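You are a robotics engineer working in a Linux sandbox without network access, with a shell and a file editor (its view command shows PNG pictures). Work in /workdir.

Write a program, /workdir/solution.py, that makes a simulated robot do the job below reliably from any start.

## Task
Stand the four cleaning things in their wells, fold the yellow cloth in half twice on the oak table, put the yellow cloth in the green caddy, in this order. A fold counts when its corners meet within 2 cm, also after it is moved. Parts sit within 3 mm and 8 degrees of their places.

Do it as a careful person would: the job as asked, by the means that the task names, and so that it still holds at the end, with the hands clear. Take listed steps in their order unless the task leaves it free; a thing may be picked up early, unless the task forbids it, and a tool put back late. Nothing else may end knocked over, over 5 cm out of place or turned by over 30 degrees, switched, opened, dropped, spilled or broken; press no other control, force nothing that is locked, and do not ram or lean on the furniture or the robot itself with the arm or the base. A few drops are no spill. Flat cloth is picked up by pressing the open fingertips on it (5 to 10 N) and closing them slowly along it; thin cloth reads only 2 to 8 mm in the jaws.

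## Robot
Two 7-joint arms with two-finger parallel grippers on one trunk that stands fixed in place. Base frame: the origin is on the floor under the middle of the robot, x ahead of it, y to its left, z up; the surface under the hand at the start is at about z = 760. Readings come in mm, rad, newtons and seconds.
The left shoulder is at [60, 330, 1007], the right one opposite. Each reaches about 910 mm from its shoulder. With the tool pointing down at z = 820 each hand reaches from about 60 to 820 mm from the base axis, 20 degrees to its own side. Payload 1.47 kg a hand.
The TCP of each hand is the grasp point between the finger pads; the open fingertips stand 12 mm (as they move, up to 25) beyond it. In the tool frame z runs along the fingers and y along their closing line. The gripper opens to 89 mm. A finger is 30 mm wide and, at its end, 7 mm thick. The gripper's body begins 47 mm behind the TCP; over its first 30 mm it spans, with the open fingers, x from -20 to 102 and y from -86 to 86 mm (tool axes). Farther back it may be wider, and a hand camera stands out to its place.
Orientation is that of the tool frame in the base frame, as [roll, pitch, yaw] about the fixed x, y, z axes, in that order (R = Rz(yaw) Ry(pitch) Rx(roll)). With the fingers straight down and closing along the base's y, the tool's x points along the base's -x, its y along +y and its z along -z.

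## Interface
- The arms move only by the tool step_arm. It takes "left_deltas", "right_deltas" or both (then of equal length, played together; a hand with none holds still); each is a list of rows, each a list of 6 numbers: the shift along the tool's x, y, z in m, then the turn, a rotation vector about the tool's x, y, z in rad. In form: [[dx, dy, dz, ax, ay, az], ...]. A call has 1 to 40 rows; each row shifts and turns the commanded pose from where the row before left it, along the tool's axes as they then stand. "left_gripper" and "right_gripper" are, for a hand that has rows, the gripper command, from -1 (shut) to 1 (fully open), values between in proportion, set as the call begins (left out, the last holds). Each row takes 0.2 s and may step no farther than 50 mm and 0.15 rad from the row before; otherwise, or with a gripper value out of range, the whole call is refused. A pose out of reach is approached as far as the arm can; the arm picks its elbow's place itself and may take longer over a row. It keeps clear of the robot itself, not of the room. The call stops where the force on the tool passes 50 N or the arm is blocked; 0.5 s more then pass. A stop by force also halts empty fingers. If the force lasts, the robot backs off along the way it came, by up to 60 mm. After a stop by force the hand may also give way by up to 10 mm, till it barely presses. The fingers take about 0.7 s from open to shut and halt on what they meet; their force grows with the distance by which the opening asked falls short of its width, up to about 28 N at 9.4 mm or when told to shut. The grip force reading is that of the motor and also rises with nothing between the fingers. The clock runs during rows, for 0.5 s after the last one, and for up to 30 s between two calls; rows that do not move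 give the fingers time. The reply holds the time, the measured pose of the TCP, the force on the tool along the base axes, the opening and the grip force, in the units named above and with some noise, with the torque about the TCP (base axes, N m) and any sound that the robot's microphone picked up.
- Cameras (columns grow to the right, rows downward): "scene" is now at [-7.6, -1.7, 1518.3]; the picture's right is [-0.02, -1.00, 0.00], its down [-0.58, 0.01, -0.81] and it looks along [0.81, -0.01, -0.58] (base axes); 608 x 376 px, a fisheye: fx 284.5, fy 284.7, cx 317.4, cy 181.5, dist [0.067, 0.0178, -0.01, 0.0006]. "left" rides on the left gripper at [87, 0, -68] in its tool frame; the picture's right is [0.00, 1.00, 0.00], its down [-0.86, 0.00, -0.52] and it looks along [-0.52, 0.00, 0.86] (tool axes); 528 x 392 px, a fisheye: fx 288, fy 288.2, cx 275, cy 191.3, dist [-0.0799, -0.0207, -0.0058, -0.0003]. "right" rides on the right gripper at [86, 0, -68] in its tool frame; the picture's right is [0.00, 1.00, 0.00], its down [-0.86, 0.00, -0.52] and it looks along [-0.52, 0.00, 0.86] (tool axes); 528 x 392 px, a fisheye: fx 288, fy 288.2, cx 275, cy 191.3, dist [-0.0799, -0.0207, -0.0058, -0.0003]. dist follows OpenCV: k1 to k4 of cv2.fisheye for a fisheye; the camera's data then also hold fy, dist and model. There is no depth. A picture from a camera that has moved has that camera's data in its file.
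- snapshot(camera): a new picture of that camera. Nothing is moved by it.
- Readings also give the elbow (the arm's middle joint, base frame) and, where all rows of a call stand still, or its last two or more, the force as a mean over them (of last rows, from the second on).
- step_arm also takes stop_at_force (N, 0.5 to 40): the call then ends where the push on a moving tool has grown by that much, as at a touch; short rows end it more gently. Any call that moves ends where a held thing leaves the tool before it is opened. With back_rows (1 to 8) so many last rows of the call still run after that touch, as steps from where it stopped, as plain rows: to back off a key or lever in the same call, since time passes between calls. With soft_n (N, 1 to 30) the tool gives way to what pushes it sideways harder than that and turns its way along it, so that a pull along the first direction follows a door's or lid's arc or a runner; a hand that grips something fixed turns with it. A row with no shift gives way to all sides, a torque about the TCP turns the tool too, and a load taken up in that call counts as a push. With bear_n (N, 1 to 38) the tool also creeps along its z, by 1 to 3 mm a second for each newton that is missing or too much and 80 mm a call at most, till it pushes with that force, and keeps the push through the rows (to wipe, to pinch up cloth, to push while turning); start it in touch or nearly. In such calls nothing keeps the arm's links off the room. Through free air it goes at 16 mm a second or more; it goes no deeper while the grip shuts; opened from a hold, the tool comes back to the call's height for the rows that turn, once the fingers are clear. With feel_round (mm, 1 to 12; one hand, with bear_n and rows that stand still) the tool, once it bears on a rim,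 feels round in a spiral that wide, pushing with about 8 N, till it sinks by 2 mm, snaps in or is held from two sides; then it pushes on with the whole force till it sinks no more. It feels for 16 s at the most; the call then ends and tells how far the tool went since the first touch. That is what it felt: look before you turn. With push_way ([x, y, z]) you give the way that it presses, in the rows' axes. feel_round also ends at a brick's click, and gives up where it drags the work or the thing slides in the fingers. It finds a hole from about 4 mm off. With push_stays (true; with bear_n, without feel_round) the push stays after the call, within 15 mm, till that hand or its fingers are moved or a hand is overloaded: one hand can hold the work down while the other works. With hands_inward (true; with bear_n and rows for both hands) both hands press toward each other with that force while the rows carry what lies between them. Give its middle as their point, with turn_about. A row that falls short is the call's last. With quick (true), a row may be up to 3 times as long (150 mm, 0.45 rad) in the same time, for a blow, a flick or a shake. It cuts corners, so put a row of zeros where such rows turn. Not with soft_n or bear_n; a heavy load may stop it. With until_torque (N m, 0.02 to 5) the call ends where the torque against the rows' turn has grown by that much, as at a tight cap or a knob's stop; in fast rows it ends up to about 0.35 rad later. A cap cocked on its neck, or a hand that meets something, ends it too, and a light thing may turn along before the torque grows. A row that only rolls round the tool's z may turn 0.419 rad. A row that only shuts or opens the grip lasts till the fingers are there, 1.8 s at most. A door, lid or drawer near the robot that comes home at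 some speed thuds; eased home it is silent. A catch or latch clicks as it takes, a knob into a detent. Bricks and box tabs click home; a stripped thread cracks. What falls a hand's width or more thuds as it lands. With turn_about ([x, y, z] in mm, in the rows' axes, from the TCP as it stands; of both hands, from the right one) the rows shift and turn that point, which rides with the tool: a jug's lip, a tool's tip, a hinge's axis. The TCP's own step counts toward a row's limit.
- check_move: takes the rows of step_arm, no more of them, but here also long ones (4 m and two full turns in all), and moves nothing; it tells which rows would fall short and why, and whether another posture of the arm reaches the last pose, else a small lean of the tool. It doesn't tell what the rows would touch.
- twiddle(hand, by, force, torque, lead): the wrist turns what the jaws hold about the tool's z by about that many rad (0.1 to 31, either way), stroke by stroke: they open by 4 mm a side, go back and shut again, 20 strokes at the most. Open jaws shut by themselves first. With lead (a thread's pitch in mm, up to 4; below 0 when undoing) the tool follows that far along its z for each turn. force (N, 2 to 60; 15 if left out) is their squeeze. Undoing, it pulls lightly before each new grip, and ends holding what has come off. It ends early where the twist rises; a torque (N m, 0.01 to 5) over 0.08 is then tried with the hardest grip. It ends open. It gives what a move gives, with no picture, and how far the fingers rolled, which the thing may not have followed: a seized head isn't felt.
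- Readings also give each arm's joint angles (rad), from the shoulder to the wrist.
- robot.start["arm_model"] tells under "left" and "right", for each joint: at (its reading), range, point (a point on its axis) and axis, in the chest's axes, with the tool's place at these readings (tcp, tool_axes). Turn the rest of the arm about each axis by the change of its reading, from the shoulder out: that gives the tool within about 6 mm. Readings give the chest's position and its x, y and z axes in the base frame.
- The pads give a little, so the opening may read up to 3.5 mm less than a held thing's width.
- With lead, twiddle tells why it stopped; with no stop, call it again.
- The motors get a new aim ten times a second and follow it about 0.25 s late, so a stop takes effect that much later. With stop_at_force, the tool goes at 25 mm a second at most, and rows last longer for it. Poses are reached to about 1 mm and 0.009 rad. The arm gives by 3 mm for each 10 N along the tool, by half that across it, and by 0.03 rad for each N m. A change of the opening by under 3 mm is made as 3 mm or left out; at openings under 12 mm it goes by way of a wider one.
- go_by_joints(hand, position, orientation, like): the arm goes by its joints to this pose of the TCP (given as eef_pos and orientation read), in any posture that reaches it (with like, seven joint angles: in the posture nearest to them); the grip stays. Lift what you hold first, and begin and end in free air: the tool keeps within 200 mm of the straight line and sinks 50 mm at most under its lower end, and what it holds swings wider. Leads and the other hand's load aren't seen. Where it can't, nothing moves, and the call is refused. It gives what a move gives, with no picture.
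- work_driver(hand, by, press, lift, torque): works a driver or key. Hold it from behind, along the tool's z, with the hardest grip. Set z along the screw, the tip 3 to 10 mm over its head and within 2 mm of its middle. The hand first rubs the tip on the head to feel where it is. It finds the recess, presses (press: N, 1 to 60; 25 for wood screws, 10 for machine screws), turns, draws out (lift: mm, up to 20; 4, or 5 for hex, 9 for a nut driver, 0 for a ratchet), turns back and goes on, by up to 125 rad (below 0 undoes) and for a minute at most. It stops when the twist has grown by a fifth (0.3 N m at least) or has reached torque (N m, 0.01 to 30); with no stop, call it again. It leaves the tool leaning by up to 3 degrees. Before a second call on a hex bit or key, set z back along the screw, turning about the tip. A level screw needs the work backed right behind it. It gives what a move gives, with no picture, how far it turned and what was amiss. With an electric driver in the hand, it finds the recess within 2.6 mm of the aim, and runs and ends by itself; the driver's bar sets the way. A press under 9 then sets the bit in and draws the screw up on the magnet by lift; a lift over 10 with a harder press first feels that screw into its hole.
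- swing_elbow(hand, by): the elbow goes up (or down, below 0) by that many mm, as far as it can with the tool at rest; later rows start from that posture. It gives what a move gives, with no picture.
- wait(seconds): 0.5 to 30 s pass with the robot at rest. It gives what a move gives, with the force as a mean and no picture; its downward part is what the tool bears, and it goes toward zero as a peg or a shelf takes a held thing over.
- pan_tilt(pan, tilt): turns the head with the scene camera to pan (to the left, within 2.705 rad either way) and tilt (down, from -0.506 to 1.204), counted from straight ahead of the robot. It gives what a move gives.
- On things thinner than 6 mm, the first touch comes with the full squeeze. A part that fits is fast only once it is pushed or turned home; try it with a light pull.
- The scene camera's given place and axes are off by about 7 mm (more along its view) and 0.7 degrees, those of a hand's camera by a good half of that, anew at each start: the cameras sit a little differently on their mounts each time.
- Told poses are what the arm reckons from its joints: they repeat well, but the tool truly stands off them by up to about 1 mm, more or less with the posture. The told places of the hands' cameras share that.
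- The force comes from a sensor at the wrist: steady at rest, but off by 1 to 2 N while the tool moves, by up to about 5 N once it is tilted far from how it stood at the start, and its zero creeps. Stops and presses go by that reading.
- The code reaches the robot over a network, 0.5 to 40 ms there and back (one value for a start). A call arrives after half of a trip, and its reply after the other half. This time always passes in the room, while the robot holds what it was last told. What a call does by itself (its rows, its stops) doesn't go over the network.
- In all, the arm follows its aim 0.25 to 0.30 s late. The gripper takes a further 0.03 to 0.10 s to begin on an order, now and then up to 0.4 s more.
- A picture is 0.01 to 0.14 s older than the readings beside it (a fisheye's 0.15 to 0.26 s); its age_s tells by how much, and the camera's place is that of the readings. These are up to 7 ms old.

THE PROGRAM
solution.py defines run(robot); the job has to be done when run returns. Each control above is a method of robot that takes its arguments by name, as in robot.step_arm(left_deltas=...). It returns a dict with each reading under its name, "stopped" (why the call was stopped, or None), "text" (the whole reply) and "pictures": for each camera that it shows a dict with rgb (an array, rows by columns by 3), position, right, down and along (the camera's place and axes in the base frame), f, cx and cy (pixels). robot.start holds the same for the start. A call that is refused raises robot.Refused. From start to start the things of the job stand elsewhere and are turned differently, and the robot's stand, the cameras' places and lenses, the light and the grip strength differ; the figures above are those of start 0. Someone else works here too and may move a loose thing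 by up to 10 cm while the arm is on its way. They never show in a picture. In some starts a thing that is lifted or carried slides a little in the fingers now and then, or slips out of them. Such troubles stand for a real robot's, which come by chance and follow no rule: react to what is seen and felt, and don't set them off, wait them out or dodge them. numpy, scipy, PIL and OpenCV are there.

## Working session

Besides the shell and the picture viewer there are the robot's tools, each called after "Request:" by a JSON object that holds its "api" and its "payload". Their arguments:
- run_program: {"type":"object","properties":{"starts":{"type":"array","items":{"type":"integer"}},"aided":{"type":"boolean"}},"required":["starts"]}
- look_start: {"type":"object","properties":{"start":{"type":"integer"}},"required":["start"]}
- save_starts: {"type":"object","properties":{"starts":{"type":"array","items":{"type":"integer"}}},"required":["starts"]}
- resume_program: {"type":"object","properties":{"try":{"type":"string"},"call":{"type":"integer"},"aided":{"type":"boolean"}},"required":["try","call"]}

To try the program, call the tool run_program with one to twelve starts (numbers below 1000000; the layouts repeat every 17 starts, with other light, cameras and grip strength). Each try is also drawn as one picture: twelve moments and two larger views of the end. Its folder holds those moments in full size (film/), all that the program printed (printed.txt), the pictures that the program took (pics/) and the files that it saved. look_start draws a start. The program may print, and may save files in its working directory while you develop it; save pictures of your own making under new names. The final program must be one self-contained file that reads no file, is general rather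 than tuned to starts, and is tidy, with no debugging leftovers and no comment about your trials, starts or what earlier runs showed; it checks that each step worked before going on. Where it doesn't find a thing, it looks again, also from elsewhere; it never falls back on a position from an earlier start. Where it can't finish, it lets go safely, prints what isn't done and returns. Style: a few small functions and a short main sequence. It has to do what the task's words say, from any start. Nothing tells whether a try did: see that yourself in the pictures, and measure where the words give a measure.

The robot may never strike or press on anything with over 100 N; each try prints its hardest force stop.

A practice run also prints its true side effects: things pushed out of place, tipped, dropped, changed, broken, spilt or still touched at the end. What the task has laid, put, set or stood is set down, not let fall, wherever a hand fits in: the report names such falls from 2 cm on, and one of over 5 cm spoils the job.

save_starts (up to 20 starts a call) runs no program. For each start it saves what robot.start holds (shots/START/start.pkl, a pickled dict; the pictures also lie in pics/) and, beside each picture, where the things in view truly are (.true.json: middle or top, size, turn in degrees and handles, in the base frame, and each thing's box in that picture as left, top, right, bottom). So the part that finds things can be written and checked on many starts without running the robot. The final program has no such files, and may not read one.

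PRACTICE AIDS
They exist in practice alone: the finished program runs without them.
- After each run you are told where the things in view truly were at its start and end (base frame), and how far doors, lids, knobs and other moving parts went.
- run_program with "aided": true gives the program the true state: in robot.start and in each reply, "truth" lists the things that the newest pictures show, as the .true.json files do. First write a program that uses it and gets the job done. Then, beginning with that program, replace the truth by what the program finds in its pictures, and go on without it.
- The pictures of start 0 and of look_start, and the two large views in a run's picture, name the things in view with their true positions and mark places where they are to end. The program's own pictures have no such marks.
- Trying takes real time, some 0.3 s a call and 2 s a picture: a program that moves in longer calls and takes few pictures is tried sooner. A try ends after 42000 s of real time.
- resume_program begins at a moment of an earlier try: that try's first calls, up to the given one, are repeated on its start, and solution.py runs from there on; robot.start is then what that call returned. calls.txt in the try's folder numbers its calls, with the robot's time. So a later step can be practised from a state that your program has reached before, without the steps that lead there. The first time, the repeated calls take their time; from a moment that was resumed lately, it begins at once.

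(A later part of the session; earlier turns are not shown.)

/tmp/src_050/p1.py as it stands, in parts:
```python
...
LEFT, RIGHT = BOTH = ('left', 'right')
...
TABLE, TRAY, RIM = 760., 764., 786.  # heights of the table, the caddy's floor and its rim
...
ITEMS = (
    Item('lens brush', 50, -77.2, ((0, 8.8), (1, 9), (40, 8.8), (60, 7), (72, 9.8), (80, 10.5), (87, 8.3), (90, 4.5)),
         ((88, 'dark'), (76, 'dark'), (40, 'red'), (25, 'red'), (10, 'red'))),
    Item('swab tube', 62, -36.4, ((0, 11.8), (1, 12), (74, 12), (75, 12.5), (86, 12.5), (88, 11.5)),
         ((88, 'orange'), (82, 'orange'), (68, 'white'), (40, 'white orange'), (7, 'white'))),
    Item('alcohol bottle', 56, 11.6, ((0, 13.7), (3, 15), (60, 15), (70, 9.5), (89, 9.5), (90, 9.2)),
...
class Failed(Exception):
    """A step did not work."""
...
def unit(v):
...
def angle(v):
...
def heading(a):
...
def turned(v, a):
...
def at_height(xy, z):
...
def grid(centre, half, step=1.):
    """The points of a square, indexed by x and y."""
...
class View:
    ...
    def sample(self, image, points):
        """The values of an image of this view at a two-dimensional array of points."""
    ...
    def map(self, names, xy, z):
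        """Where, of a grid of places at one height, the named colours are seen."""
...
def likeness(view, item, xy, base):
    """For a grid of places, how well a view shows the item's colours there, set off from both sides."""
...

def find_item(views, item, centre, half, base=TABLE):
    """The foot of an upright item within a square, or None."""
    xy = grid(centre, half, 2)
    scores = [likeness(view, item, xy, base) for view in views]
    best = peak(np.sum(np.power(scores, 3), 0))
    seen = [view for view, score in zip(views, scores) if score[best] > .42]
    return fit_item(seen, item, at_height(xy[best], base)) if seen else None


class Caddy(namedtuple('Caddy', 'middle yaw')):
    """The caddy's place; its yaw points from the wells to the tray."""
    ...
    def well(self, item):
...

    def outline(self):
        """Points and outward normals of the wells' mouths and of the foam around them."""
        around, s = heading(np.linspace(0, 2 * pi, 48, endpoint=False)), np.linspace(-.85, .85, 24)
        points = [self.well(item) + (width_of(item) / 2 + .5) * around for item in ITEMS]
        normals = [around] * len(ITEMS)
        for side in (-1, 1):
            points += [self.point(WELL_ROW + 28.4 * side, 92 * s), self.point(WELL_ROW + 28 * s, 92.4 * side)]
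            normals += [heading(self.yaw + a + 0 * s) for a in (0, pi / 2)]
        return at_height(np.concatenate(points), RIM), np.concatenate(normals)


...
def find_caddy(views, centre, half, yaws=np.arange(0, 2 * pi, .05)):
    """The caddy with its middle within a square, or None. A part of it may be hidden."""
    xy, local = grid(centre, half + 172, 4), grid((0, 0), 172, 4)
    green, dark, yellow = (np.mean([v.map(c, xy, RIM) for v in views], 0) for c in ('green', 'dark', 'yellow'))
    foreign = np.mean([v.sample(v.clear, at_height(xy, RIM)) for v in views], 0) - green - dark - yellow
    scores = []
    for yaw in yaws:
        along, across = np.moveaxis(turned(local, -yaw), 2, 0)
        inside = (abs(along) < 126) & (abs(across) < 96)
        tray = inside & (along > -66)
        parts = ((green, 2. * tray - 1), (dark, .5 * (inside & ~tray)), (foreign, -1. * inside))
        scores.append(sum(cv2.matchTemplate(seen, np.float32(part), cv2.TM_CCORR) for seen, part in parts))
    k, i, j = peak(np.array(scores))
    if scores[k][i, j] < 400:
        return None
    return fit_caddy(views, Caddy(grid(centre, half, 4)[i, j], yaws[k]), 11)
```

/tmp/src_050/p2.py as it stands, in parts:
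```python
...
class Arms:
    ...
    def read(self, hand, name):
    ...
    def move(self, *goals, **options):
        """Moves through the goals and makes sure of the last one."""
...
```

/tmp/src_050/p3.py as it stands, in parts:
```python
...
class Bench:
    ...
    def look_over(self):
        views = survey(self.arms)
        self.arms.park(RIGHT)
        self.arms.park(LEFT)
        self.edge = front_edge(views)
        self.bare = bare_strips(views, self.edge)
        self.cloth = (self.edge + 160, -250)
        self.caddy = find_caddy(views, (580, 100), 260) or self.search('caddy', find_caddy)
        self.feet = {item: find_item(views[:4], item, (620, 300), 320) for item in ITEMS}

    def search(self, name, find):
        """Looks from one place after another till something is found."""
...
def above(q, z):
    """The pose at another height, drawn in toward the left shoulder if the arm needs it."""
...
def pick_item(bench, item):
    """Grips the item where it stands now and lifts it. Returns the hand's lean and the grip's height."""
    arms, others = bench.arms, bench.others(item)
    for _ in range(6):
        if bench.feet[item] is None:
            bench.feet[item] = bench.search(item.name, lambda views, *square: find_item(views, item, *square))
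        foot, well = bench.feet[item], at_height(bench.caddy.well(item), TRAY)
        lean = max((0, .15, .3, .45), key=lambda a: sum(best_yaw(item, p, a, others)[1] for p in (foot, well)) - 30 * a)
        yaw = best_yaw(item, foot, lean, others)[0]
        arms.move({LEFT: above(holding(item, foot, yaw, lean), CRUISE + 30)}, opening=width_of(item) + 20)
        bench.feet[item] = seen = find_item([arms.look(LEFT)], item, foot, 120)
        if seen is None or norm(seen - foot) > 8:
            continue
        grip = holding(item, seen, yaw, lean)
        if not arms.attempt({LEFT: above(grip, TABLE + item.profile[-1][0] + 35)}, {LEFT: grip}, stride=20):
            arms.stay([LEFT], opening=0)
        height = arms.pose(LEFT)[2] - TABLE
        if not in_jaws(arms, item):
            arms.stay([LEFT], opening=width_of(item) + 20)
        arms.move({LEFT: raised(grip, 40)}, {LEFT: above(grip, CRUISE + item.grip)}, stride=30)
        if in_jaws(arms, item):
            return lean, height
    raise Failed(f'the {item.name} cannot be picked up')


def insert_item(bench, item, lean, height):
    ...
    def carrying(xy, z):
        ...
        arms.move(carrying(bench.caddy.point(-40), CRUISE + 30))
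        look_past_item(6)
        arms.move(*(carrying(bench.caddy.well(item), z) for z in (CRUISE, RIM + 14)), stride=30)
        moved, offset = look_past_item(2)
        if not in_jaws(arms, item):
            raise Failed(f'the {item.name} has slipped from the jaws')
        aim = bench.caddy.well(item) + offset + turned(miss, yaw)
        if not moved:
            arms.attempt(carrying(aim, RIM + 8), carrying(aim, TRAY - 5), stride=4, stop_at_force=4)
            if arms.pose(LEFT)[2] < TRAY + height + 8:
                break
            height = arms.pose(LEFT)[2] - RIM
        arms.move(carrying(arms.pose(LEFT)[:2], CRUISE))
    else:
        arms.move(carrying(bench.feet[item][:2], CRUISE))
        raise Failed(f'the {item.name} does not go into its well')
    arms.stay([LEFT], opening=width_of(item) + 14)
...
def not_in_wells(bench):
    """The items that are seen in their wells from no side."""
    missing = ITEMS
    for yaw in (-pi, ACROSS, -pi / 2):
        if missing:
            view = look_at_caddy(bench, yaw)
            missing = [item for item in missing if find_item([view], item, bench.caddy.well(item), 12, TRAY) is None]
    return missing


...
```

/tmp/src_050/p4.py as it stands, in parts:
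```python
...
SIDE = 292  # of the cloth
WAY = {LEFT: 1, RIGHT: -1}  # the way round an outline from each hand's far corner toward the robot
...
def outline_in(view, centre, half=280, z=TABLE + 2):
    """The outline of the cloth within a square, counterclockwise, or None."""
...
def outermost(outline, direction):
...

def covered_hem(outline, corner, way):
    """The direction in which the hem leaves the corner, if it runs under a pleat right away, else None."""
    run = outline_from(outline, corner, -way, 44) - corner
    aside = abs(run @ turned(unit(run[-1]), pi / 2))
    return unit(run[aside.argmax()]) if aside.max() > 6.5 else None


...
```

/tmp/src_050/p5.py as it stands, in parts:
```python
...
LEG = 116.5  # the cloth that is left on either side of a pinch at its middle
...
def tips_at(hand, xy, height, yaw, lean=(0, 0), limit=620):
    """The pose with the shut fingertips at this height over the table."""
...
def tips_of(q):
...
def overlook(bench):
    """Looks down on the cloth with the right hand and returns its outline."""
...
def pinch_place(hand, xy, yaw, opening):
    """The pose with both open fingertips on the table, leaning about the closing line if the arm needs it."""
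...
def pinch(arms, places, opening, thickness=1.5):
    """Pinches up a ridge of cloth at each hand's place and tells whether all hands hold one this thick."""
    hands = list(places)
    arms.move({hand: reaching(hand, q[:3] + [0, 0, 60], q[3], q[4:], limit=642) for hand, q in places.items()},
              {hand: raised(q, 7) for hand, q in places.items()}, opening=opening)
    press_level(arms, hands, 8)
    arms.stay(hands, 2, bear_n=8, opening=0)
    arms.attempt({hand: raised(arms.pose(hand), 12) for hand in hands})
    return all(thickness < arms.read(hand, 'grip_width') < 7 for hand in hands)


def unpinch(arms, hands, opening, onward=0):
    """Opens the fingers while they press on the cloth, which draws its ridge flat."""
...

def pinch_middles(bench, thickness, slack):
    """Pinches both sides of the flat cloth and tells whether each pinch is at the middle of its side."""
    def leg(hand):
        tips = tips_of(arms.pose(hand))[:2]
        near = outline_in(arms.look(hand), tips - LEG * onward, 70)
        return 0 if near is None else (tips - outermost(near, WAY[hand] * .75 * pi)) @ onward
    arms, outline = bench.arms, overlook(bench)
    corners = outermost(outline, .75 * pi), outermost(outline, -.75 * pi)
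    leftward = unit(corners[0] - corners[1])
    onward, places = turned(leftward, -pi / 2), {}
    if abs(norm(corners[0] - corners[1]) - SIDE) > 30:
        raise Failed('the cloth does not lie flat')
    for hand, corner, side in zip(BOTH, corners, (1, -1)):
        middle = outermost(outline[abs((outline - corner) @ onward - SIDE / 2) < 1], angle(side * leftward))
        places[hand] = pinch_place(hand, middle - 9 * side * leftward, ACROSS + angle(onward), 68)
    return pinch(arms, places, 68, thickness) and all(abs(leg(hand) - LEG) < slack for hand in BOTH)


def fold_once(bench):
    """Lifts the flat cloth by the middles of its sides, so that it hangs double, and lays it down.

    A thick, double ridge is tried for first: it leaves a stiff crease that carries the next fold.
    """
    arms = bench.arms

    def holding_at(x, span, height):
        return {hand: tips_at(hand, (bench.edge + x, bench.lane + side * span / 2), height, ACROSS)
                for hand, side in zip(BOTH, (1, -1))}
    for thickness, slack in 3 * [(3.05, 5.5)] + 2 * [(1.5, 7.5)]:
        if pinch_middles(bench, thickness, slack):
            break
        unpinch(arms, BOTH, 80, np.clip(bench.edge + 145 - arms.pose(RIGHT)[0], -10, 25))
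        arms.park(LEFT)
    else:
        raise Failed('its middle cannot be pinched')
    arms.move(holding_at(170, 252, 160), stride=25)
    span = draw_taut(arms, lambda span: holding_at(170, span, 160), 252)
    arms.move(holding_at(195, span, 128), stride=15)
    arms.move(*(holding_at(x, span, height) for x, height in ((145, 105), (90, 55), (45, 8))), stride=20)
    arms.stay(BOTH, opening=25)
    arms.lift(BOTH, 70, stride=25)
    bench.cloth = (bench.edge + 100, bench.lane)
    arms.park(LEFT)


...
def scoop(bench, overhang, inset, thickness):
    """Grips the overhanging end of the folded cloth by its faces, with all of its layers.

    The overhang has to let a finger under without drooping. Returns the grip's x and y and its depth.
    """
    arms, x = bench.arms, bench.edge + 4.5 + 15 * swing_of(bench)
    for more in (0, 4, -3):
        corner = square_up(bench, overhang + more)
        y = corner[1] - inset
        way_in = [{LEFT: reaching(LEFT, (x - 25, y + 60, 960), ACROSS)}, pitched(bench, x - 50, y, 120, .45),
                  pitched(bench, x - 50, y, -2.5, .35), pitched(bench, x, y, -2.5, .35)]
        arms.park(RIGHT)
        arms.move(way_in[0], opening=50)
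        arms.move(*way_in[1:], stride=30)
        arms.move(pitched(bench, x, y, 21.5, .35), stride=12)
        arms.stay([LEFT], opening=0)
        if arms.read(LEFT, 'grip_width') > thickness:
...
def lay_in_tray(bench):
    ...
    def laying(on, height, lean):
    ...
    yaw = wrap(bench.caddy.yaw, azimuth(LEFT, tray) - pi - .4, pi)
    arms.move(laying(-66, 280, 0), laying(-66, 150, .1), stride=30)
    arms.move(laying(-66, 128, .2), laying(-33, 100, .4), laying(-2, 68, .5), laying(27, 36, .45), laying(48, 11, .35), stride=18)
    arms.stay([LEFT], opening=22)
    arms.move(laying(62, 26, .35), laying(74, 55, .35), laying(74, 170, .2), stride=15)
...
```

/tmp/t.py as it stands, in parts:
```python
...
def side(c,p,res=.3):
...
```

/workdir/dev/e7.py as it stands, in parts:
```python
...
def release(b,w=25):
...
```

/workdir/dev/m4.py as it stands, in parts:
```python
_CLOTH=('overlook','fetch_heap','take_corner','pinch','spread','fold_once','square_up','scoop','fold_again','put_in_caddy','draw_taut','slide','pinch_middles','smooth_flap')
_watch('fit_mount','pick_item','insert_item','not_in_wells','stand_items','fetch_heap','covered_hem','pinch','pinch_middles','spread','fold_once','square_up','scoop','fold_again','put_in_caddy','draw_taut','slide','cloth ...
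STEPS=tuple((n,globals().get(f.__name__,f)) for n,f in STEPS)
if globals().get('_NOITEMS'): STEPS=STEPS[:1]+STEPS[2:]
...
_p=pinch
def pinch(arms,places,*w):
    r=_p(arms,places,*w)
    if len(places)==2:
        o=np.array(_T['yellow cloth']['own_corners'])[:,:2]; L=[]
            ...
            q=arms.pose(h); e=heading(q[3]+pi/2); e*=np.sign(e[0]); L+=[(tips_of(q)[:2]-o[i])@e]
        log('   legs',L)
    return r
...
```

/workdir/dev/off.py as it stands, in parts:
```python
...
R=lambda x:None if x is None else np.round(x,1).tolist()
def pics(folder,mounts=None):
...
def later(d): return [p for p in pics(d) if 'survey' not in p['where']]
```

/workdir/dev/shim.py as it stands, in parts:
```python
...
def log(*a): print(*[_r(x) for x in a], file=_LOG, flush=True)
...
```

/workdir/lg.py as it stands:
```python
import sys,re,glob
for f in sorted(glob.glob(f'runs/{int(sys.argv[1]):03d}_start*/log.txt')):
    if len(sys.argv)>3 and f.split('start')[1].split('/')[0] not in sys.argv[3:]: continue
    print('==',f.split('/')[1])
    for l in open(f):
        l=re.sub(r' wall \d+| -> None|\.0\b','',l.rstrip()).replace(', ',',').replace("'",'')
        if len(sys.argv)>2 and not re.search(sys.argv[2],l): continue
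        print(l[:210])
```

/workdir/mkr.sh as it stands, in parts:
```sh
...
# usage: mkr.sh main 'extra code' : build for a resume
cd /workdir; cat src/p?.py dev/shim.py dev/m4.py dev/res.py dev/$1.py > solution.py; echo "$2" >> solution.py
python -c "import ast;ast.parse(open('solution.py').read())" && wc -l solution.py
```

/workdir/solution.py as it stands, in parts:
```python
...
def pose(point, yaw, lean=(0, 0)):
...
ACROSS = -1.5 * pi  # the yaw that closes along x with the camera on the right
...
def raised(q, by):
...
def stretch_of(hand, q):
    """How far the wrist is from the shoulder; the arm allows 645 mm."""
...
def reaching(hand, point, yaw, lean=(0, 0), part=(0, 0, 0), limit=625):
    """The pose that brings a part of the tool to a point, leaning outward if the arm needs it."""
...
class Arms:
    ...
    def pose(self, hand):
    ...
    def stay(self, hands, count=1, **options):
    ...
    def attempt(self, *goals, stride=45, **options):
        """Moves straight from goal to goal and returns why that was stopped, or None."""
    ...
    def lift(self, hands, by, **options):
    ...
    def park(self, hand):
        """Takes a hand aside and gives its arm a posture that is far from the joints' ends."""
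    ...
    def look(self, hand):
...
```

View /workdir/v/a.png

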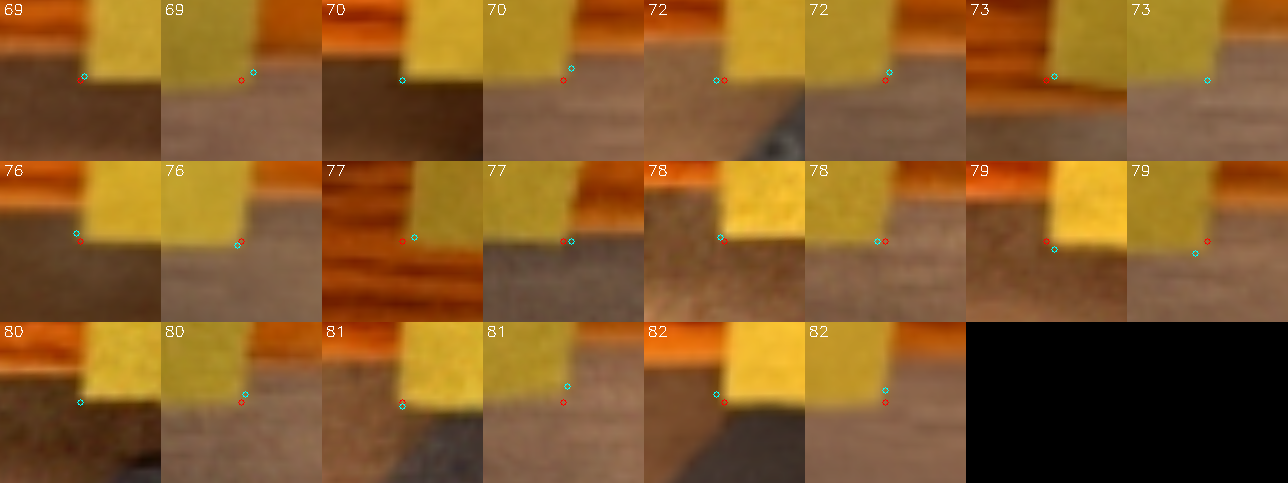

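```bash
cd /workdir
cat > dev/a46.py <<'E'
exec(open('/workdir/dev/off.py').read())
def hem(view,corner,onward,inward,k):
    s=np.arange(-7,7,.25); points=corner+s[:,None,None]*onward+np.arange(5,22)[:,None]*inward
    y=view.sample(cv2.GaussianBlur(view.rgb@k,(0,0),1),at_height(points,TABLE+2)).mean(1); return s[np.gradient(y).argmax()]
rows=[]; S={i.name:([],[]) for i in ITEMS}
for r in (34,43,50):
  for d in sorted(glob.glob(f'runs/{r:03d}_start*')):
    P=later(d); best={i.name:[0,0] for i in ITEMS}
    for p in P:
        if 'green caddy' not in p['truth'] or p['cam']!='left': continue
        if not (p['where'][-1]=='look_at_caddy' and 'not_in_wells' in p['where'] or p['where'][-1]=='look_past_item' and p['state']['left_eef_pos'][2]>950): continue
        t=p['truth']['green caddy']; c=Caddy(np.array(t['centre'][:2]),np.radians(t['yaw']))
        for i in ITEMS:
            if i.name not in p['truth']: continue
            inside=norm(np.array(p['truth'][i.name]['centre'][:2])-c.well(i))<6 and p['truth'][i.name]['centre'][2]<830
            sc=likeness(p['view'],i,grid(c.well(i),12,2),TRAY).max()
            if inside and 'not_in_wells' in p['where']: best[i.name][0]=max(best[i.name][0],sc)
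            if not inside and norm(np.array(p['truth'][i.name]['centre'][:2])-c.well(i))>130: best[i.name][1]=max(best[i.name][1],sc)
    for n,b in best.items():
        if b[0]: S[n][0].append(b[0])
        S[n][1].append(b[1])
    Q=[p for p in P if p['where'][-2:]==['pinch_middles','overlook']]
    if not Q: continue
    L=open(d+'/log.txt').read(); c1=int(re.search(r'c (\d+) t \S+\n   legs',L)[1]); p=[q for q in Q if q['call']<c1][-1]; v=p['view']
    o=np.array(p['truth']['yellow cloth']['own_corners']); outline=outline_in(v,p['truth']['yellow cloth']['centre'][:2])
    corners = outermost(outline, .75 * pi), outermost(outline, -.75 * pi); leftward = unit(corners[0] - corners[1]); onward=turned(leftward,-pi/2)
    rows.append([(corner-t[:2])@onward+hem(v,corner,onward,-side*leftward,k) for k in([-.45,1,-1],[-.3,1,-1],[-.5,1,-.6]) for corner,side,t in zip(corners,(1,-1),o[:2])])
print(np.mean(rows,0).round(1),np.std(rows,0).round(1),np.min(rows,0).round(1),np.max(rows,0).round(1))
for n,(a,b) in S.items(): print(n,'present',np.sort(a)[:8].round(2),'absent',np.sort(b)[-6:].round(2))
E
python dev/a46.py; python lg.py 50 '!|XX|pinch ->|fetch_heap|covered_hem -> \[' 76 70 82 | cut -c1-150
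```

```text
[-1.2 -0.6 -0.5 -0.6 -0.4 -0.9] [2.2 1.  1.6 1.  1.2 0.9] [-5.2 -3.5 -4.6 -3.5 -3.  -3.5] [4.1 1.5 2.9 1.5 3.1 1.5]
lens brush present [0.5  0.51 0.54 0.54 0.56 0.56 0.58 0.58] absent [0.   0.05 0.06 0.07 0.07 0.07]
swab tube present [0.67 0.69 0.69 0.69 0.7  0.73 0.73 0.74] absent [0.   0.   0.   0.   0.   0.01]
alcohol bottle present [0.34 0.45 0.53 0.54 0.55 0.55 0.55 0.55] absent [0.12 0.13 0.13 0.15 0.15 0.19]
screen spray present [0.61 0.61 0.63 0.64 0.64 0.7  0.7  0.81] absent [0 0 0 0 0 0]
== 050_start70
   ! call 38 [stop_at_force] stopped in row 7 (left hand): touch l[538,132.6,835] F[-0.3,-0.1,0.7] w18
   ! call 46 [stop_at_force] stopped in row 7 (left hand): touch l[536.3,132.5,834.9] F[0,0.4,0.8] w18
   ! call 54 [stop_at_force] stopped in row 8 (left hand): touch l[536.8,132.6,834.9] F[-0.1,0.1,-0.1] w18
   ! call 62 [stop_at_force] stopped in row 11 (left hand): the force on the tool changed by as much as was asked; the commanded pose now l l[540.1,12
   ! call 77 [stop_at_force] stopped in row 11 (left hand): the force on the tool changed by as much as was asked; the commanded pose now l l[581.1,11
   ! call 92 [stop_at_force] stopped in row 6 (left hand): touch l[628.2,102.9,842.4] F[0.2,-0.1,0.3] w29.2
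   ! call 100 [stop_at_force] stopped in row 11 (left hand): the force on the tool changed by as much as was asked; the commanded pose now l l[629.2,1
   ! call 115 [stop_at_force] stopped in row 11 (left hand): the force on the tool changed by as much as was asked; the commanded pose now l l[683,88.
fetch_heap -> . T [[510,-176,761],[481,-259,761],[529,-396,761],[618,-189,761]] gaps [109,145,88,225] max 225 0.31 c 140 t 196
pinch -> True T [[513,-177,761],[481,-258,761],[529,-396,761],[601,-190,761]] gaps [89,146,87,218] max 220 0.29 w 2.4 0 c 152 t 215.7
pinch -> True T [[516,-179,761],[480,-258,761],[525,-379,761],[593,-197,764]] gaps [79,129,87,194] max 200 0.3 w 2.4 2.4 c 161 t 227.6
pinch -> True T [[453,-142,761],[457,-434,762],[649,-440,761],[685,-157,761]] gaps [232,192,292,285] max 359 0.74 w 4.1 4.1 c 184 t 267.2
== 050_start76
   ! call 38 [stop_at_force] stopped in row 11 (left hand): the force on the tool changed by as much as was asked; the commanded pose now l l[556.1,18
   ! call 53 [stop_at_force] stopped in row 11 (left hand): the force on the tool changed by as much as was asked; the commanded pose now l l[595.5,19
   ! call 68 [stop_at_force] stopped in row 11 (left hand): the force on the tool changed by as much as was asked; the commanded pose now l l[645,192.
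   ! call 83 [stop_at_force] stopped in row 11 (left hand): the force on the tool changed by as much as was asked; the commanded pose now l l[700.1,19
fetch_heap -> . T [[580,-76,761],[532,-143,761],[611,-279,761],[675,-79,761]] gaps [95,157,82,210] max 210 0.28 c 109 t 154.8
pinch -> True T [[581,-76,762],[532,-143,761],[611,-279,761],[657,-79,761]] gaps [76,157,83,205] max 205 0.27 w 2.5 0 c 120 t 175.3
pinch -> True T [[582,-77,762],[532,-143,761],[599,-261,761],[649,-85,768]] gaps [68,136,83,183] max 185 0.27 w 2.5 2.5 c 129 t 191.9
pinch -> True T [[504,-50,761],[499,-342,762],[700,-352,761],[739,-59,761]] gaps [235,201,292,296] max 371 0.79 w 4 3.6 c 153 t 232.4
   ! call 218 [] stopped in row 2 (right hand): the held thing left the tool; the commanded pose is now the measured one r[633.6,-141.4,842.9] F[0,0.2
== 050_start82
   ! call 39 [stop_at_force] stopped in row 11 (left hand): the force on the tool changed by as much as was asked; the commanded pose now l l[648.3,84
   ! call 54 [stop_at_force] stopped in row 7 (left hand): touch l[649.2,39.9,845.9] F[-0.2,0.2,-0.2] w23.5
   ! call 62 [stop_at_force] stopped in row 11 (left hand): the force on the tool changed by as much as was asked; the commanded pose now l l[649.3,40
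   ! call 77 [stop_at_force] stopped in row 11 (left hand): the force on the tool changed by as much as was asked; the commanded pose now l l[649,-7.2
   ! call 92 [stop_at_force] stopped in row 11 (left hand): the force on the tool changed by as much as was asked; the commanded pose now l l[648.8,-6
fetch_heap -> . T [[492,-161,765],[425,-206,761],[414,-345,761],[576,-195,762]] gaps [91,139,81,221] max 221 0.29 c 115 t 176.5
pinch -> True T [[492,-161,765],[425,-206,761],[414,-344,761],[560,-191,761]] gaps [74,138,81,211] max 211 0.28 w 2.3 0 c 125 t 196
pinch -> True T [[492,-162,764],[425,-205,761],[415,-325,761],[547,-198,769]] gaps [66,120,80,183] max 183 0.29 w 2.3 2.3 c 133 t 206.5
pinch -> True T [[401,-156,761],[402,-448,762],[633,-457,762],[636,-164,761]] gaps [235,231,292,293] max 380 0.8 w 4.4 4 c 158 t 251.1
   ! call 229 [] stopped in row 2 (right hand): the held thing left the tool; the commanded pose is now the measured one r[464.5,-242.1,846.9] F[0.2,0
```

```bash
cd /workdir && sed -n '/^fold_once/,$p' runs/050_start76/log.txt | cut -c1-140 | sed 's/gaps.*max/max/' | head -30; grep -c '^slide' runs/050_start*/log.txt | tr '\n' ' '
```

```text
fold_once -> None T [[643, -57, 764], [638, -350, 761], [645, -358, 761], [646, -60, 765]] max 301 0.49 c 168 t 248.9
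check_fold -> [[578.4, -208.0], -0.01, [140.8, 303.4]] c 171 t 253.1
slide -> None T [[455, -80, 757], [748, -85, 761], [756, -77, 761], [458, -76, 761]] max 301 0.48 c 175 t 263.5
square_up -> [459.2, -75.0] T [[455, -80, 757], [748, -85, 761], [756, -77, 761], [458, -76, 761]] max 301 0.48 c 178
   shut 2.5 28.0
slide -> None T [[485, -79, 764], [774, -83, 761], [782, -75, 761], [488, -74, 765]] max 297 0.47 c 193 t 300.6
slide -> None T [[454, -79, 749], [743, -81, 761], [750, -73, 761], [456, -74, 755]] max 296 0.46 c 200 t 313.7
square_up -> [458.6, -72.0] T [[454, -79, 749], [743, -81, 761], [750, -73, 761], [456, -74, 755]] max 296 0.46 c 203
   shut 2.5 28.3
   ! call 218 [] stopped in row 2 (right hand): the held thing left the tool; the commanded pose is now the measured one r[633.6, -141.4, 84
slide -> None T [[480, -79, 765], [770, -80, 761], [777, -72, 761], [484, -73, 765]] max 297 0.46 c 219 t 348.4
slide -> None T [[459, -78, 759], [750, -80, 761], [757, -72, 761], [463, -72, 762]] max 298 0.46 c 227 t 362.1
square_up -> [460.5, -71.1] T [[459, -78, 759], [750, -80, 761], [757, -72, 761], [463, -72, 762]] max 298 0.46 c 230
   shut 2.9 28.3
scoop -> [487.0, -123.1, 28.5] T [[461, -84, 774], [750, -80, 761], [757, -72, 761], [465, -76, 776]] max 297 0.46 w 
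has_flap -> False c 247 t 396.9
smooth_flap -> None T [[637, -77, 769], [633, -73, 761], [640, -65, 762], [639, -72, 764]] max 14 0.25 c 247 t 396.9
fold_again -> None T [[637, -77, 769], [633, -73, 761], [640, -65, 762], [639, -72, 764]] max 14 0.25 c 247 t 396.9
check_fold -> [[567.4, -136.5], 0.0, [155.0, 143.0]] c 250 t 399.5
slide -> None T [[474, -72, 771], [470, -75, 758], [463, -68, 756], [469, -70, 764]] max 19 0.24 c 254 t 409.6
square_up -> [463.0, -68.0] T [[474, -72, 771], [470, -75, 758], [463, -68, 756], [469, -70, 764]] max 19 0.24 c 257 t 
   shut 4.3 27.7
scoop -> [487.0, -104.0, 26.0] T [[482, -74, 791], [476, -76, 780], [467, -69, 783], [478, -72, 791]] max 18 0.24 w 4.3
   follow False [0.1, -2.69] -0.01
   follow False [-1.31, -1.51] -0.01
check_fold -> [[640.1, 61.7], 0.06, [147.8, 157.4]] c 274 t 455.1
put_in_caddy -> None T [[582, -11, 768], [585, -7, 772], [576, -15, 774], [583, -13, 770]] max 12 0.24 c 274 t 455.1
FINAL T [[582, -11, 768], [585, -7, 772], [576, -15, 774], [583, -13, 770]] max 12 0.24 ['T', [641.0, 99.0], 4.78]
END t 455.1 wall 2650
runs/050_start69/log.txt:3 runs/050_start70/log.txt:3 runs/050_start72/log.txt:4 runs/050_start73/log.txt:2 runs/050_start76/log.txt:7 runs/050_start77/log.txt:3 runs/050_start78/log.txt:2 runs/050_start79/log.txt:1 runs/050_start80/log.txt:1 runs/050_start81/log.txt:5 runs/050_start82/log.txt:5 runs/050_start84/log.txt:0 
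```

```bash
cd /workdir && python - <<'E'
import glob,re
for r in (32,33,34,43,50):
    for d in sorted(glob.glob(f'runs/{r:03d}_start*')):
        L=open(d+'/log.txt').read()
        if 'fold_once ->' not in L: continue
        a=L.split('fold_once ->')[1]; b=a.split('fold_again ->')
        f=re.search(r'max (\d+)',b[1])[1] if len(b)>1 else '-'
        print(r,d.split('start')[1],re.findall(r'shut (\S+)',b[0]) or re.findall(r'scoop.* w (\S+)',b[0]),'f2',f,re.findall(r'shut (\S+)',b[1])[:3] if len(b)>1 else '',end=' ; ')
    print()
E
```

```text
32 35 ['2.9'] f2 12 [] ; 32 37 ['2.9'] f2 21 [] ; 32 39 ['2.9'] f2 15 [] ; 32 40 ['2.8'] f2 11 [] ; 32 42 ['2.9'] f2 12 [] ; 32 43 ['2.9'] f2 9 [] ; 32 45 ['2.9'] f2 37 [] ; 32 46 ['2.4'] f2 73 [] ; 32 48 ['2.9'] f2 23 [] ; 
33 35 ['2.9'] f2 14 [] ; 33 37 ['2.9'] f2 8 [] ; 33 39 ['2.9'] f2 15 [] ; 33 41 ['2.7'] f2 52 [] ; 33 43 ['2.9'] f2 26 [] ; 33 44 ['2.7'] f2 12 [] ; 33 45 ['2.9'] f2 36 [] ; 33 46 ['2.7'] f2 18 [] ; 33 47 ['2.8'] f2 15 [] ; 33 48 ['2.9'] f2 13 [] ; 33 49 ['2.6'] f2 17 [] ; 33 50 ['2.9'] f2 36 [] ; 
34 36 ['2.9'] f2 12 ['4.4'] ; 34 38 ['2.8'] f2 12 ['4.4'] ; 34 39 ['2.9'] f2 10 ['4.4'] ; 34 42 ['2.9'] f2 8 ['4.3'] ; 34 43 ['2.9'] f2 10 ['4.4'] ; 34 45 ['2.9'] f2 13 ['4.3'] ; 34 48 ['2.9'] f2 22 ['3.2', '4.1', '2.3'] ; 34 50 ['2.9'] f2 9 ['4.3'] ; 
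43 51 ['2.9'] f2 13 ['4.3'] ; 43 52 ['3.0'] f2 13 ['4.4'] ; 43 54 ['2.9'] f2 8 ['4.4'] ; 43 57 ['2.7'] f2 15 ['4.3'] ; 43 58 ['2.8'] f2 13 ['4.4'] ; 43 60 ['2.3', '2.3', '2.0'] f2 -  ; 43 62 ['2.8'] f2 13 ['4.4'] ; 43 63 ['2.8'] f2 13 ['4.5'] ; 43 64 ['2.9'] f2 19 ['3.6', '4.0', '3.6'] ; 43 65 ['2.8'] f2 14 ['4.5'] ; 43 66 ['2.6'] f2 11 ['4.3'] ; 
50 69 ['2.9'] f2 7 ['4.4'] ; 50 70 ['2.7'] f2 11 ['4.4'] ; 50 72 ['2.6'] f2 10 ['4.3'] ; 50 73 ['2.7'] f2 14 ['4.5'] ; 50 76 ['2.5', '2.5', '2.9'] f2 14 ['4.3'] ; 50 77 ['2.8'] f2 26 ['4.5'] ; 50 78 ['2.8'] f2 9 ['4.3'] ; 50 81 ['2.8'] f2 27 ['4.0', '4.3'] ; 50 82 ['2.7'] f2 11 ['4.0', '4.4'] ; 
```

```bash
cd /workdir && python lg.py 50 'fetch|pinch ->|spread|draw_taut|covered' 77 | cut -c1-170; python dev/tops.py 50 'take_corner|pinch_middles overlook|fold_again turn_to_edge' 5 77; cp v/a.png v/b.png;  python dev/tops.py 34 'take_corner|pinch_middles overlook|fold_again turn_to_edge' 6 43; python - <<'E'
import cv2,numpy as np
a,b=cv2.imread('v/b.png'),cv2.imread('v/a.png'); w=max(a.shape[1],b.shape[1])
cv2.imwrite('v/a.png',cv2.resize(np.vstack([cv2.copyMakeBorder(x,0,0,0,w-x.shape[1],0) for x in (a,b)]),None,fx=.8,fy=.8,interpolation=cv2.INTER_AREA))
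E
```

```text
== 050_start77
fetch_heap -> . T [[520,-129,761],[518,-219,761],[600,-333,761],[619,-111,761]] gaps [101,140,90,223] max 223 0.29 c 118 t 171.9
covered_hem c 118 t 171.9
covered_hem c 118 t 171.9
covered_hem c 118 t 171.9
covered_hem c 118 t 171.9
pinch -> True T [[522,-129,761],[517,-219,761],[600,-335,761],[635,-115,761]] gaps [114,143,90,223] max 223 0.31 w 1.8 0 c 129 t 187.1
pinch -> True T [[522,-129,761],[516,-218,761],[589,-317,761],[627,-112,761]] gaps [106,123,89,208] max 208 0.31 w 1.8 2.8 c 137 t 201.2
draw_taut -> 274.5 T [[508,-68,822],[484,-310,807],[496,-365,1029],[533,-100,998]] gaps [181,229,244,269] max 362 0.13 w 1.8 2.8 c 144 t 208.5
spread T [[455,-42,761],[428,-331,762],[672,-363,761],[687,-115,761]] gaps [243,246,290,248] max 387 0.86 c 152 t 222.9
pinch -> True T [[486,-42,761],[457,-335,762],[683,-366,761],[672,-104,761]] gaps [196,228,294,262] max 379 0.74 w 3.8 3.1 c 160 t 241.5
draw_taut -> 281.5 T [[598,-76,801],[595,-365,802],[598,-372,806],[626,-98,817]] gaps [39,9,289,276] max 296 0.06 w 3.8 3.1 c 170 t 249.3
```

View /workdir/v/a.png

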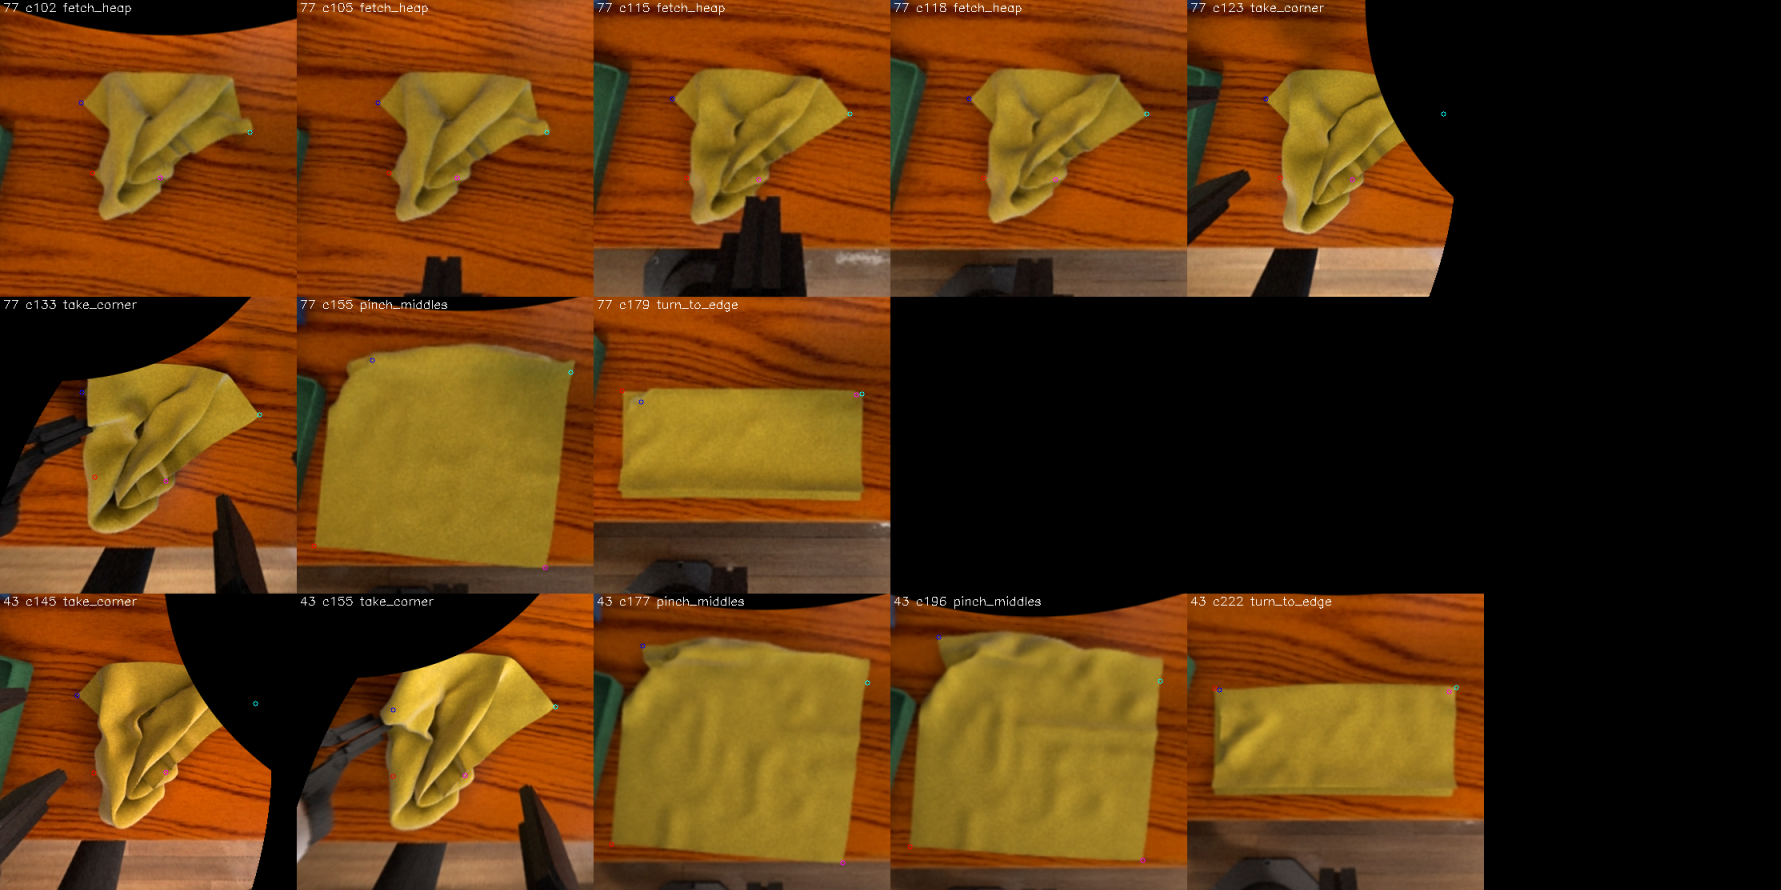

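```bash
cd /workdir && python - <<'E'
def edit(f,*pairs):
    p=open(f).read()
    for a,b in pairs:
        assert p.count(a)==1,(f,p.count(a),a); p=p.replace(a,b)
    open(f,'w').write(p)
edit('src/p1.py',
("""def find_item(views, item, centre, half, base=TABLE):
    \"\"\"The foot of an upright item within a square, or None.\"\"\"
    xy = grid(centre, half, 2)
    scores = [likeness(view, item, xy, base) for view in views]
""","""def find_item(views, item, centre, half, caddy):
    \"\"\"The foot of an item that stands on the table within a square, or None.\"\"\"
    xy = grid(centre, half, 2)
    scores = [likeness(view, item, xy, TABLE) * ~caddy.covers(xy) for view in views]
"""),
("at_height(xy[best], base)) if seen","at_height(xy[best], TABLE)) if seen"),
("""    def outline(self):
""","""    def covers(self, xy):
        return (abs(turned(xy - self.middle, -self.yaw)) < [126, 96]).all(-1)

    def outline(self):
"""),
("""        along, across = np.moveaxis(turned(local, -yaw), 2, 0)
        inside = (abs(along) < 126) & (abs(across) < 96)
        tray = inside & (along > -66)
""","""        inside = Caddy(0, yaw).covers(local)
        tray = inside & (local @ heading(yaw) > -66)
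"""))
edit('src/p3.py',
("find_item(views[:4], item, (620, 300), 320)","find_item(views[:4], item, (620, 300), 320, self.caddy)"),
("find_item(views, item, *square))","find_item(views, item, *square, bench.caddy))"),
("item, foot, 120)","item, foot, 120, bench.caddy)"),
("""        if not arms.attempt({LEFT: above(grip, TABLE + item.profile[-1][0] + 35)}, {LEFT: grip}, stride=20):
""","""        arms.move({LEFT: above(grip, TABLE + item.profile[-1][0] + 35)})
        if not arms.attempt({LEFT: grip}, stride=5, stop_at_force=8):
"""),
("carrying(aim, TRAY - 5), stride=4,","carrying(aim, TRAY - 5), stride=2.5,"),
("if find_item([view], item, bench.caddy.well(item), 12, TRAY) is None]","if likeness(view, item, grid(bench.caddy.well(item), 12, 2), TRAY).max() < .27]"))
edit('src/p4.py',
("def covered_hem(",'''def near_corners(view, outline):
    """The flat cloth's near corners by hand, each set onto its hem, and the direction away from that hem."""
    corners = {hand: outermost(outline, WAY[hand] * .75 * pi) for hand in BOTH}
    leftward = unit(corners[LEFT] - corners[RIGHT])
    onward, steps = turned(leftward, -pi / 2), np.arange(-7, 7, .25)
    yellowness = cv2.GaussianBlur(view.rgb @ [-.5, 1, -.6], (0, 0), 1)
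    for hand in BOTH:
        hem = corners[hand] - np.outer(np.arange(5, 22), WAY[hand] * leftward)
        across = view.sample(yellowness, at_height(hem + steps[:, None, None] * onward, TABLE + 2)).mean(1)
        corners[hand] = corners[hand] + steps[np.gradient(across).argmax()] * onward
    return corners, turned(unit(corners[LEFT] - corners[RIGHT]), -pi / 2)


def covered_hem('''))
p=open('src/p5.py').read()
a=p.index('def pinch_middles'); b=p.index('def fold_once')
p=p[:a]+'''def pinch_middles(bench, opening, thickness, slack):
    """Pinches both sides of the flat cloth and tells whether each pinch is at the middle of its side."""
    def leg(hand):
        tips = tips_of(arms.pose(hand))[:2]
        near = outline_in(arms.look(hand), tips - LEG * onward, 70)
        return 0 if near is None else (tips - outermost(near, WAY[hand] * .75 * pi)) @ onward
    arms, outline, places = bench.arms, overlook(bench), {}
    corners, onward = near_corners(bench.view, outline)
    if abs(norm(corners[LEFT] - corners[RIGHT]) - SIDE) > 30:
        raise Failed('the cloth does not lie flat')
    for hand in BOTH:
        outward, rest = turned(onward, WAY[hand] * pi / 2), SIDE / 2 + .7 - (outline - corners[hand]) @ onward
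        middle = outermost((outline + np.outer(rest, onward))[abs(rest) < 1], angle(outward))
        places[hand] = pinch_place(hand, middle - 9 * outward, ACROSS + angle(onward), opening)
    return pinch(arms, places, opening, thickness) and all(abs(leg(hand) - LEG) < slack for hand in BOTH)


def flatten(bench):
    """Undoes the pinches at the middles, only ever pulling at the near half, which a push would pleat."""
    arms = bench.arms
    unpinch(arms, BOTH, 80, 40)
    arms.park(LEFT)
    outline = overlook(bench)
    corners, onward = near_corners(bench.view, outline)
    starts = {hand: corners[hand] + turned((30, -14 * WAY[hand]), angle(onward)) for hand in BOTH}
    for height in (60, 8):
        arms.move({hand: tips_at(hand, starts[hand], height, ACROSS, limit=640) for hand in BOTH})
    arms.stay(BOTH, 6, bear_n=6)
    arms.attempt({hand: arms.pose(hand) + [bench.edge - 12 - corners[hand][0], 0, 0, 0, 0, 0] for hand in BOTH}, stride=8, bear_n=6)
    arms.lift(BOTH, 60)
    arms.park(LEFT)


'''+p[b:]
open('src/p5.py','w').write(p)
edit('src/p5.py',
("""    arms.move({hand: reaching(hand, q[:3] + [0, 0, 60], q[3], q[4:], limit=642) for hand, q in places.items()},
              {hand: raised(q, 7) for hand, q in places.items()}, opening=opening)
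""","""    arms.move({hand: reaching(hand, q[:3] + [0, 0, 60], q[3], q[4:], limit=642) for hand, q in places.items()}, opening=opening)
    arms.stay(hands)
    arms.move({hand: raised(q, 7) for hand, q in places.items()})
"""),
("""    for thickness, slack in 3 * [(3.05, 5.5)] + 2 * [(1.5, 7.5)]:
        if pinch_middles(bench, thickness, slack):
            break
        unpinch(arms, BOTH, 80, np.clip(bench.edge + 145 - arms.pose(RIGHT)[0], -10, 25))
        arms.park(LEFT)
""","""    for opening, thickness, slack in ((69, 3.05, 5.5), (71, 3.05, 5.5), (67, 3.05, 5.5), (73, 3.05, 7.5), (69, 1.5, 7.5)):
        if pinch_middles(bench, opening, thickness, slack):
            break
        flatten(bench)
"""),
("for more in (0, 4, -3):","for more in (0, 4, -3, 2):"),
("""    arms.move(laying(-66, 280, 0), laying(-66, 150, .1), stride=30)
    arms.move(laying(-66, 128, .2), laying(-33, 100, .4), laying(-2, 68, .5), laying(27, 36, .45), laying(48, 11, .35), stride=18)
""","""    arms.move(laying(-66, 280, 0), stride=30)
    for sag in (10, 24, 38):
        way = [laying(-66, 170, 0), laying(-66, 128 - sag, .2), laying(-33, 100 - sag, .4),
               laying(-2, 68 - .6 * sag, .5), laying(27, 36, .45), laying(48, 11, .35)]
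        arms.move(*way, stride=18)
        if sag == 38 or arms.look(LEFT).map('yellow', grid(tray + turned((-35, -25), yaw), 10), TRAY + 6).mean() > .5:
            break
        arms.move(*way[::-1], stride=18)
"""))
edit('dev/m4.py',
("'has_flap','smooth_flap')\nSTEPS","'has_flap','smooth_flap','flatten')\nSTEPS"),
("'pinch_middles','smooth_flap')\n","'pinch_middles','smooth_flap','flatten')\n"),
("""    r=_p(arms,places,*w)
""","""    o0=np.array(_T['yellow cloth']['own_corners'])[:,:2]
    r=_p(arms,places,*w)
"""),
("        log('   legs',L)","        log('   legs',L,'aim',[(tips_of(places[h])[:2]-o0[i])@-heading(places[h][3]+pi/2) for i,h in enumerate(BOTH)],'act',[(tips_of(arms.pose(h))[:2]-o0[i])@-heading(places[h][3]+pi/2) for i,h in enumerate(BOTH)])"))
E
cat > dev/m6.py <<'E'
# cloth only; the first middle pinch is always rejected, to exercise the retry
_pm=pinch_middles; _n=[0]
def pinch_middles(*a):
    r=_pm(*a); _n[0]+=1
    return r and _n[0]>1
E
cat dev/m5.py; (cat src/p?.py dev/shim.py; echo "_NOITEMS=1"; cat dev/m4.py dev/m6.py) > solution.py; python -c "import ast;ast.parse(open('solution.py').read())"; python - <<'E'
exec(open('/workdir/dev/off.py').read())
P=pics('runs/050_start84'); V=[p['view'] for p in P[:8]]; c=find_caddy(V,(580,100),260); print(c,[R(find_item(V[:4],i,(620,300),320,c)) for i in ITEMS])
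p=[p for p in P if 'take' in ' '.join(p['where'])]
P=later('runs/050_start69'); p=[p for p in P if p['where'][-2:]==['pinch_middles','overlook']][-1]; print(near_corners(p['view'],outline_in(p['view'],p['truth']['yellow cloth']['centre'][:2])),p['truth']['yellow cloth']['own_corners'])
E
```

```text
_NOITEMS=1
_CLOTH=('overlook','fetch_heap','take_corner','pinch','spread','fold_once','square_up','scoop','fold_again','put_in_caddy','draw_taut','slide','pinch_middles')
_watch('fit_mount','pick_item','insert_item','not_in_wells','stand_items','fetch_heap','covered_edge','pinch','pinch_middles','spread','fold_once','square_up','scoop','fold_again','put_in_caddy','draw_taut','slide','cloth_lane','check_fold','let_go')
STEPS=tuple((n,globals().get(f.__name__,f)) for n,f in STEPS)
if globals().get('_NOITEMS'): STEPS=STEPS[:1]+STEPS[2:]
_r0=_r
def _r(x):
    if isinstance(x,np.ndarray) and x.size>12: return '.'
    if isinstance(x,np.bool_): return bool(x)
    return _r0(x)
_tr=_truth
def _truth(n,a):
    t=_tr('overlook',a) if n=='put_in_caddy' else _tr(n,a)
    return t+(['w',_S['s']['left_grip_width'],_S['s']['right_grip_width']] if n in('pinch','scoop','draw_taut') else [])
_p=pinch
def pinch(arms,places,*w):
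    r=_p(arms,places,*w)
    if len(places)==2:
        o=np.array(_T['yellow cloth']['own_corners'])[:,:2]; L=[]
        for h,i in((LEFT,0),(RIGHT,1)):
            q=arms.pose(h); e=heading(q[3]+pi/2); e*=np.sign(e[0]); L+=[(tips_of(q)[:2]-o[i])@e]
        log('   legs',L)
    return r
_st=Arms.stay
def _stay(self,hands,count=1,**o):
    r=_st(self,hands,count,**o)
    if o=={'opening':0}: log('   shut',self.read(LEFT,'grip_width'),self.read(LEFT,'gripper_force'))
    return r
Arms.stay=_stay
_run=run
def _body(robot):
    _run(robot); log('FINAL',*_tr('overlook',[]),_tr('caddy',[]))
def run(robot): _main(robot,_body)
Caddy(middle=array([585.048859  , 151.99283259]), yaw=np.float64(4.711111111111111)) [[657.0, 379.5, 760.0], [737.2, 301.4, 760.0], [571.7, 386.2, 760.0], [721.2, 416.3, 760.0]]
({'left': array([423.2500911 , -70.01785621]), 'right': array([ 423.50023426, -364.04591598])}, array([9.99999638e-01, 8.50745565e-04])) [[424.0, -69.0, 761.0], [426.0, -361.0, 763.0], [662.0, -367.0, 761.0], [708.0, -91.0, 761.0]]
```

```bash
cd /workdir && cat > dev/ed.py <<'E'
def edit(f,*pairs):
    p=open(f).read()
    for a,b in pairs:
        assert p.count(a)==1,(f,p.count(a),a); p=p.replace(a,b)
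    open(f,'w').write(p)
E
python - <<'E'
exec(open('/workdir/dev/ed.py').read())
edit('src/p5.py',
("""    arms.stay(hands)
    arms.move({hand: raised(q, 7)""","""    arms.move({hand: raised(q, 7)"""),
("""    unpinch(arms, BOTH, 80, 40)
""","""    reach = [x for x in range(41) if stretch_of(LEFT, arms.pose(LEFT) + [x, 0, 0, 0, 0, 0]) < 644]
    unpinch(arms, BOTH, 80, max(reach, default=0))
"""),
("ACROSS, limit=640) for hand in BOTH})\n    arms.stay(BOTH, 6","ACROSS, limit=640) for hand in BOTH}, opening=0)\n    arms.stay(BOTH, 6"))
E
(cat src/p?.py dev/shim.py dev/m4.py dev/m6.py) > solution.py; python -c "import ast;ast.parse(open('solution.py').read())"
```

```text
(no output)
```

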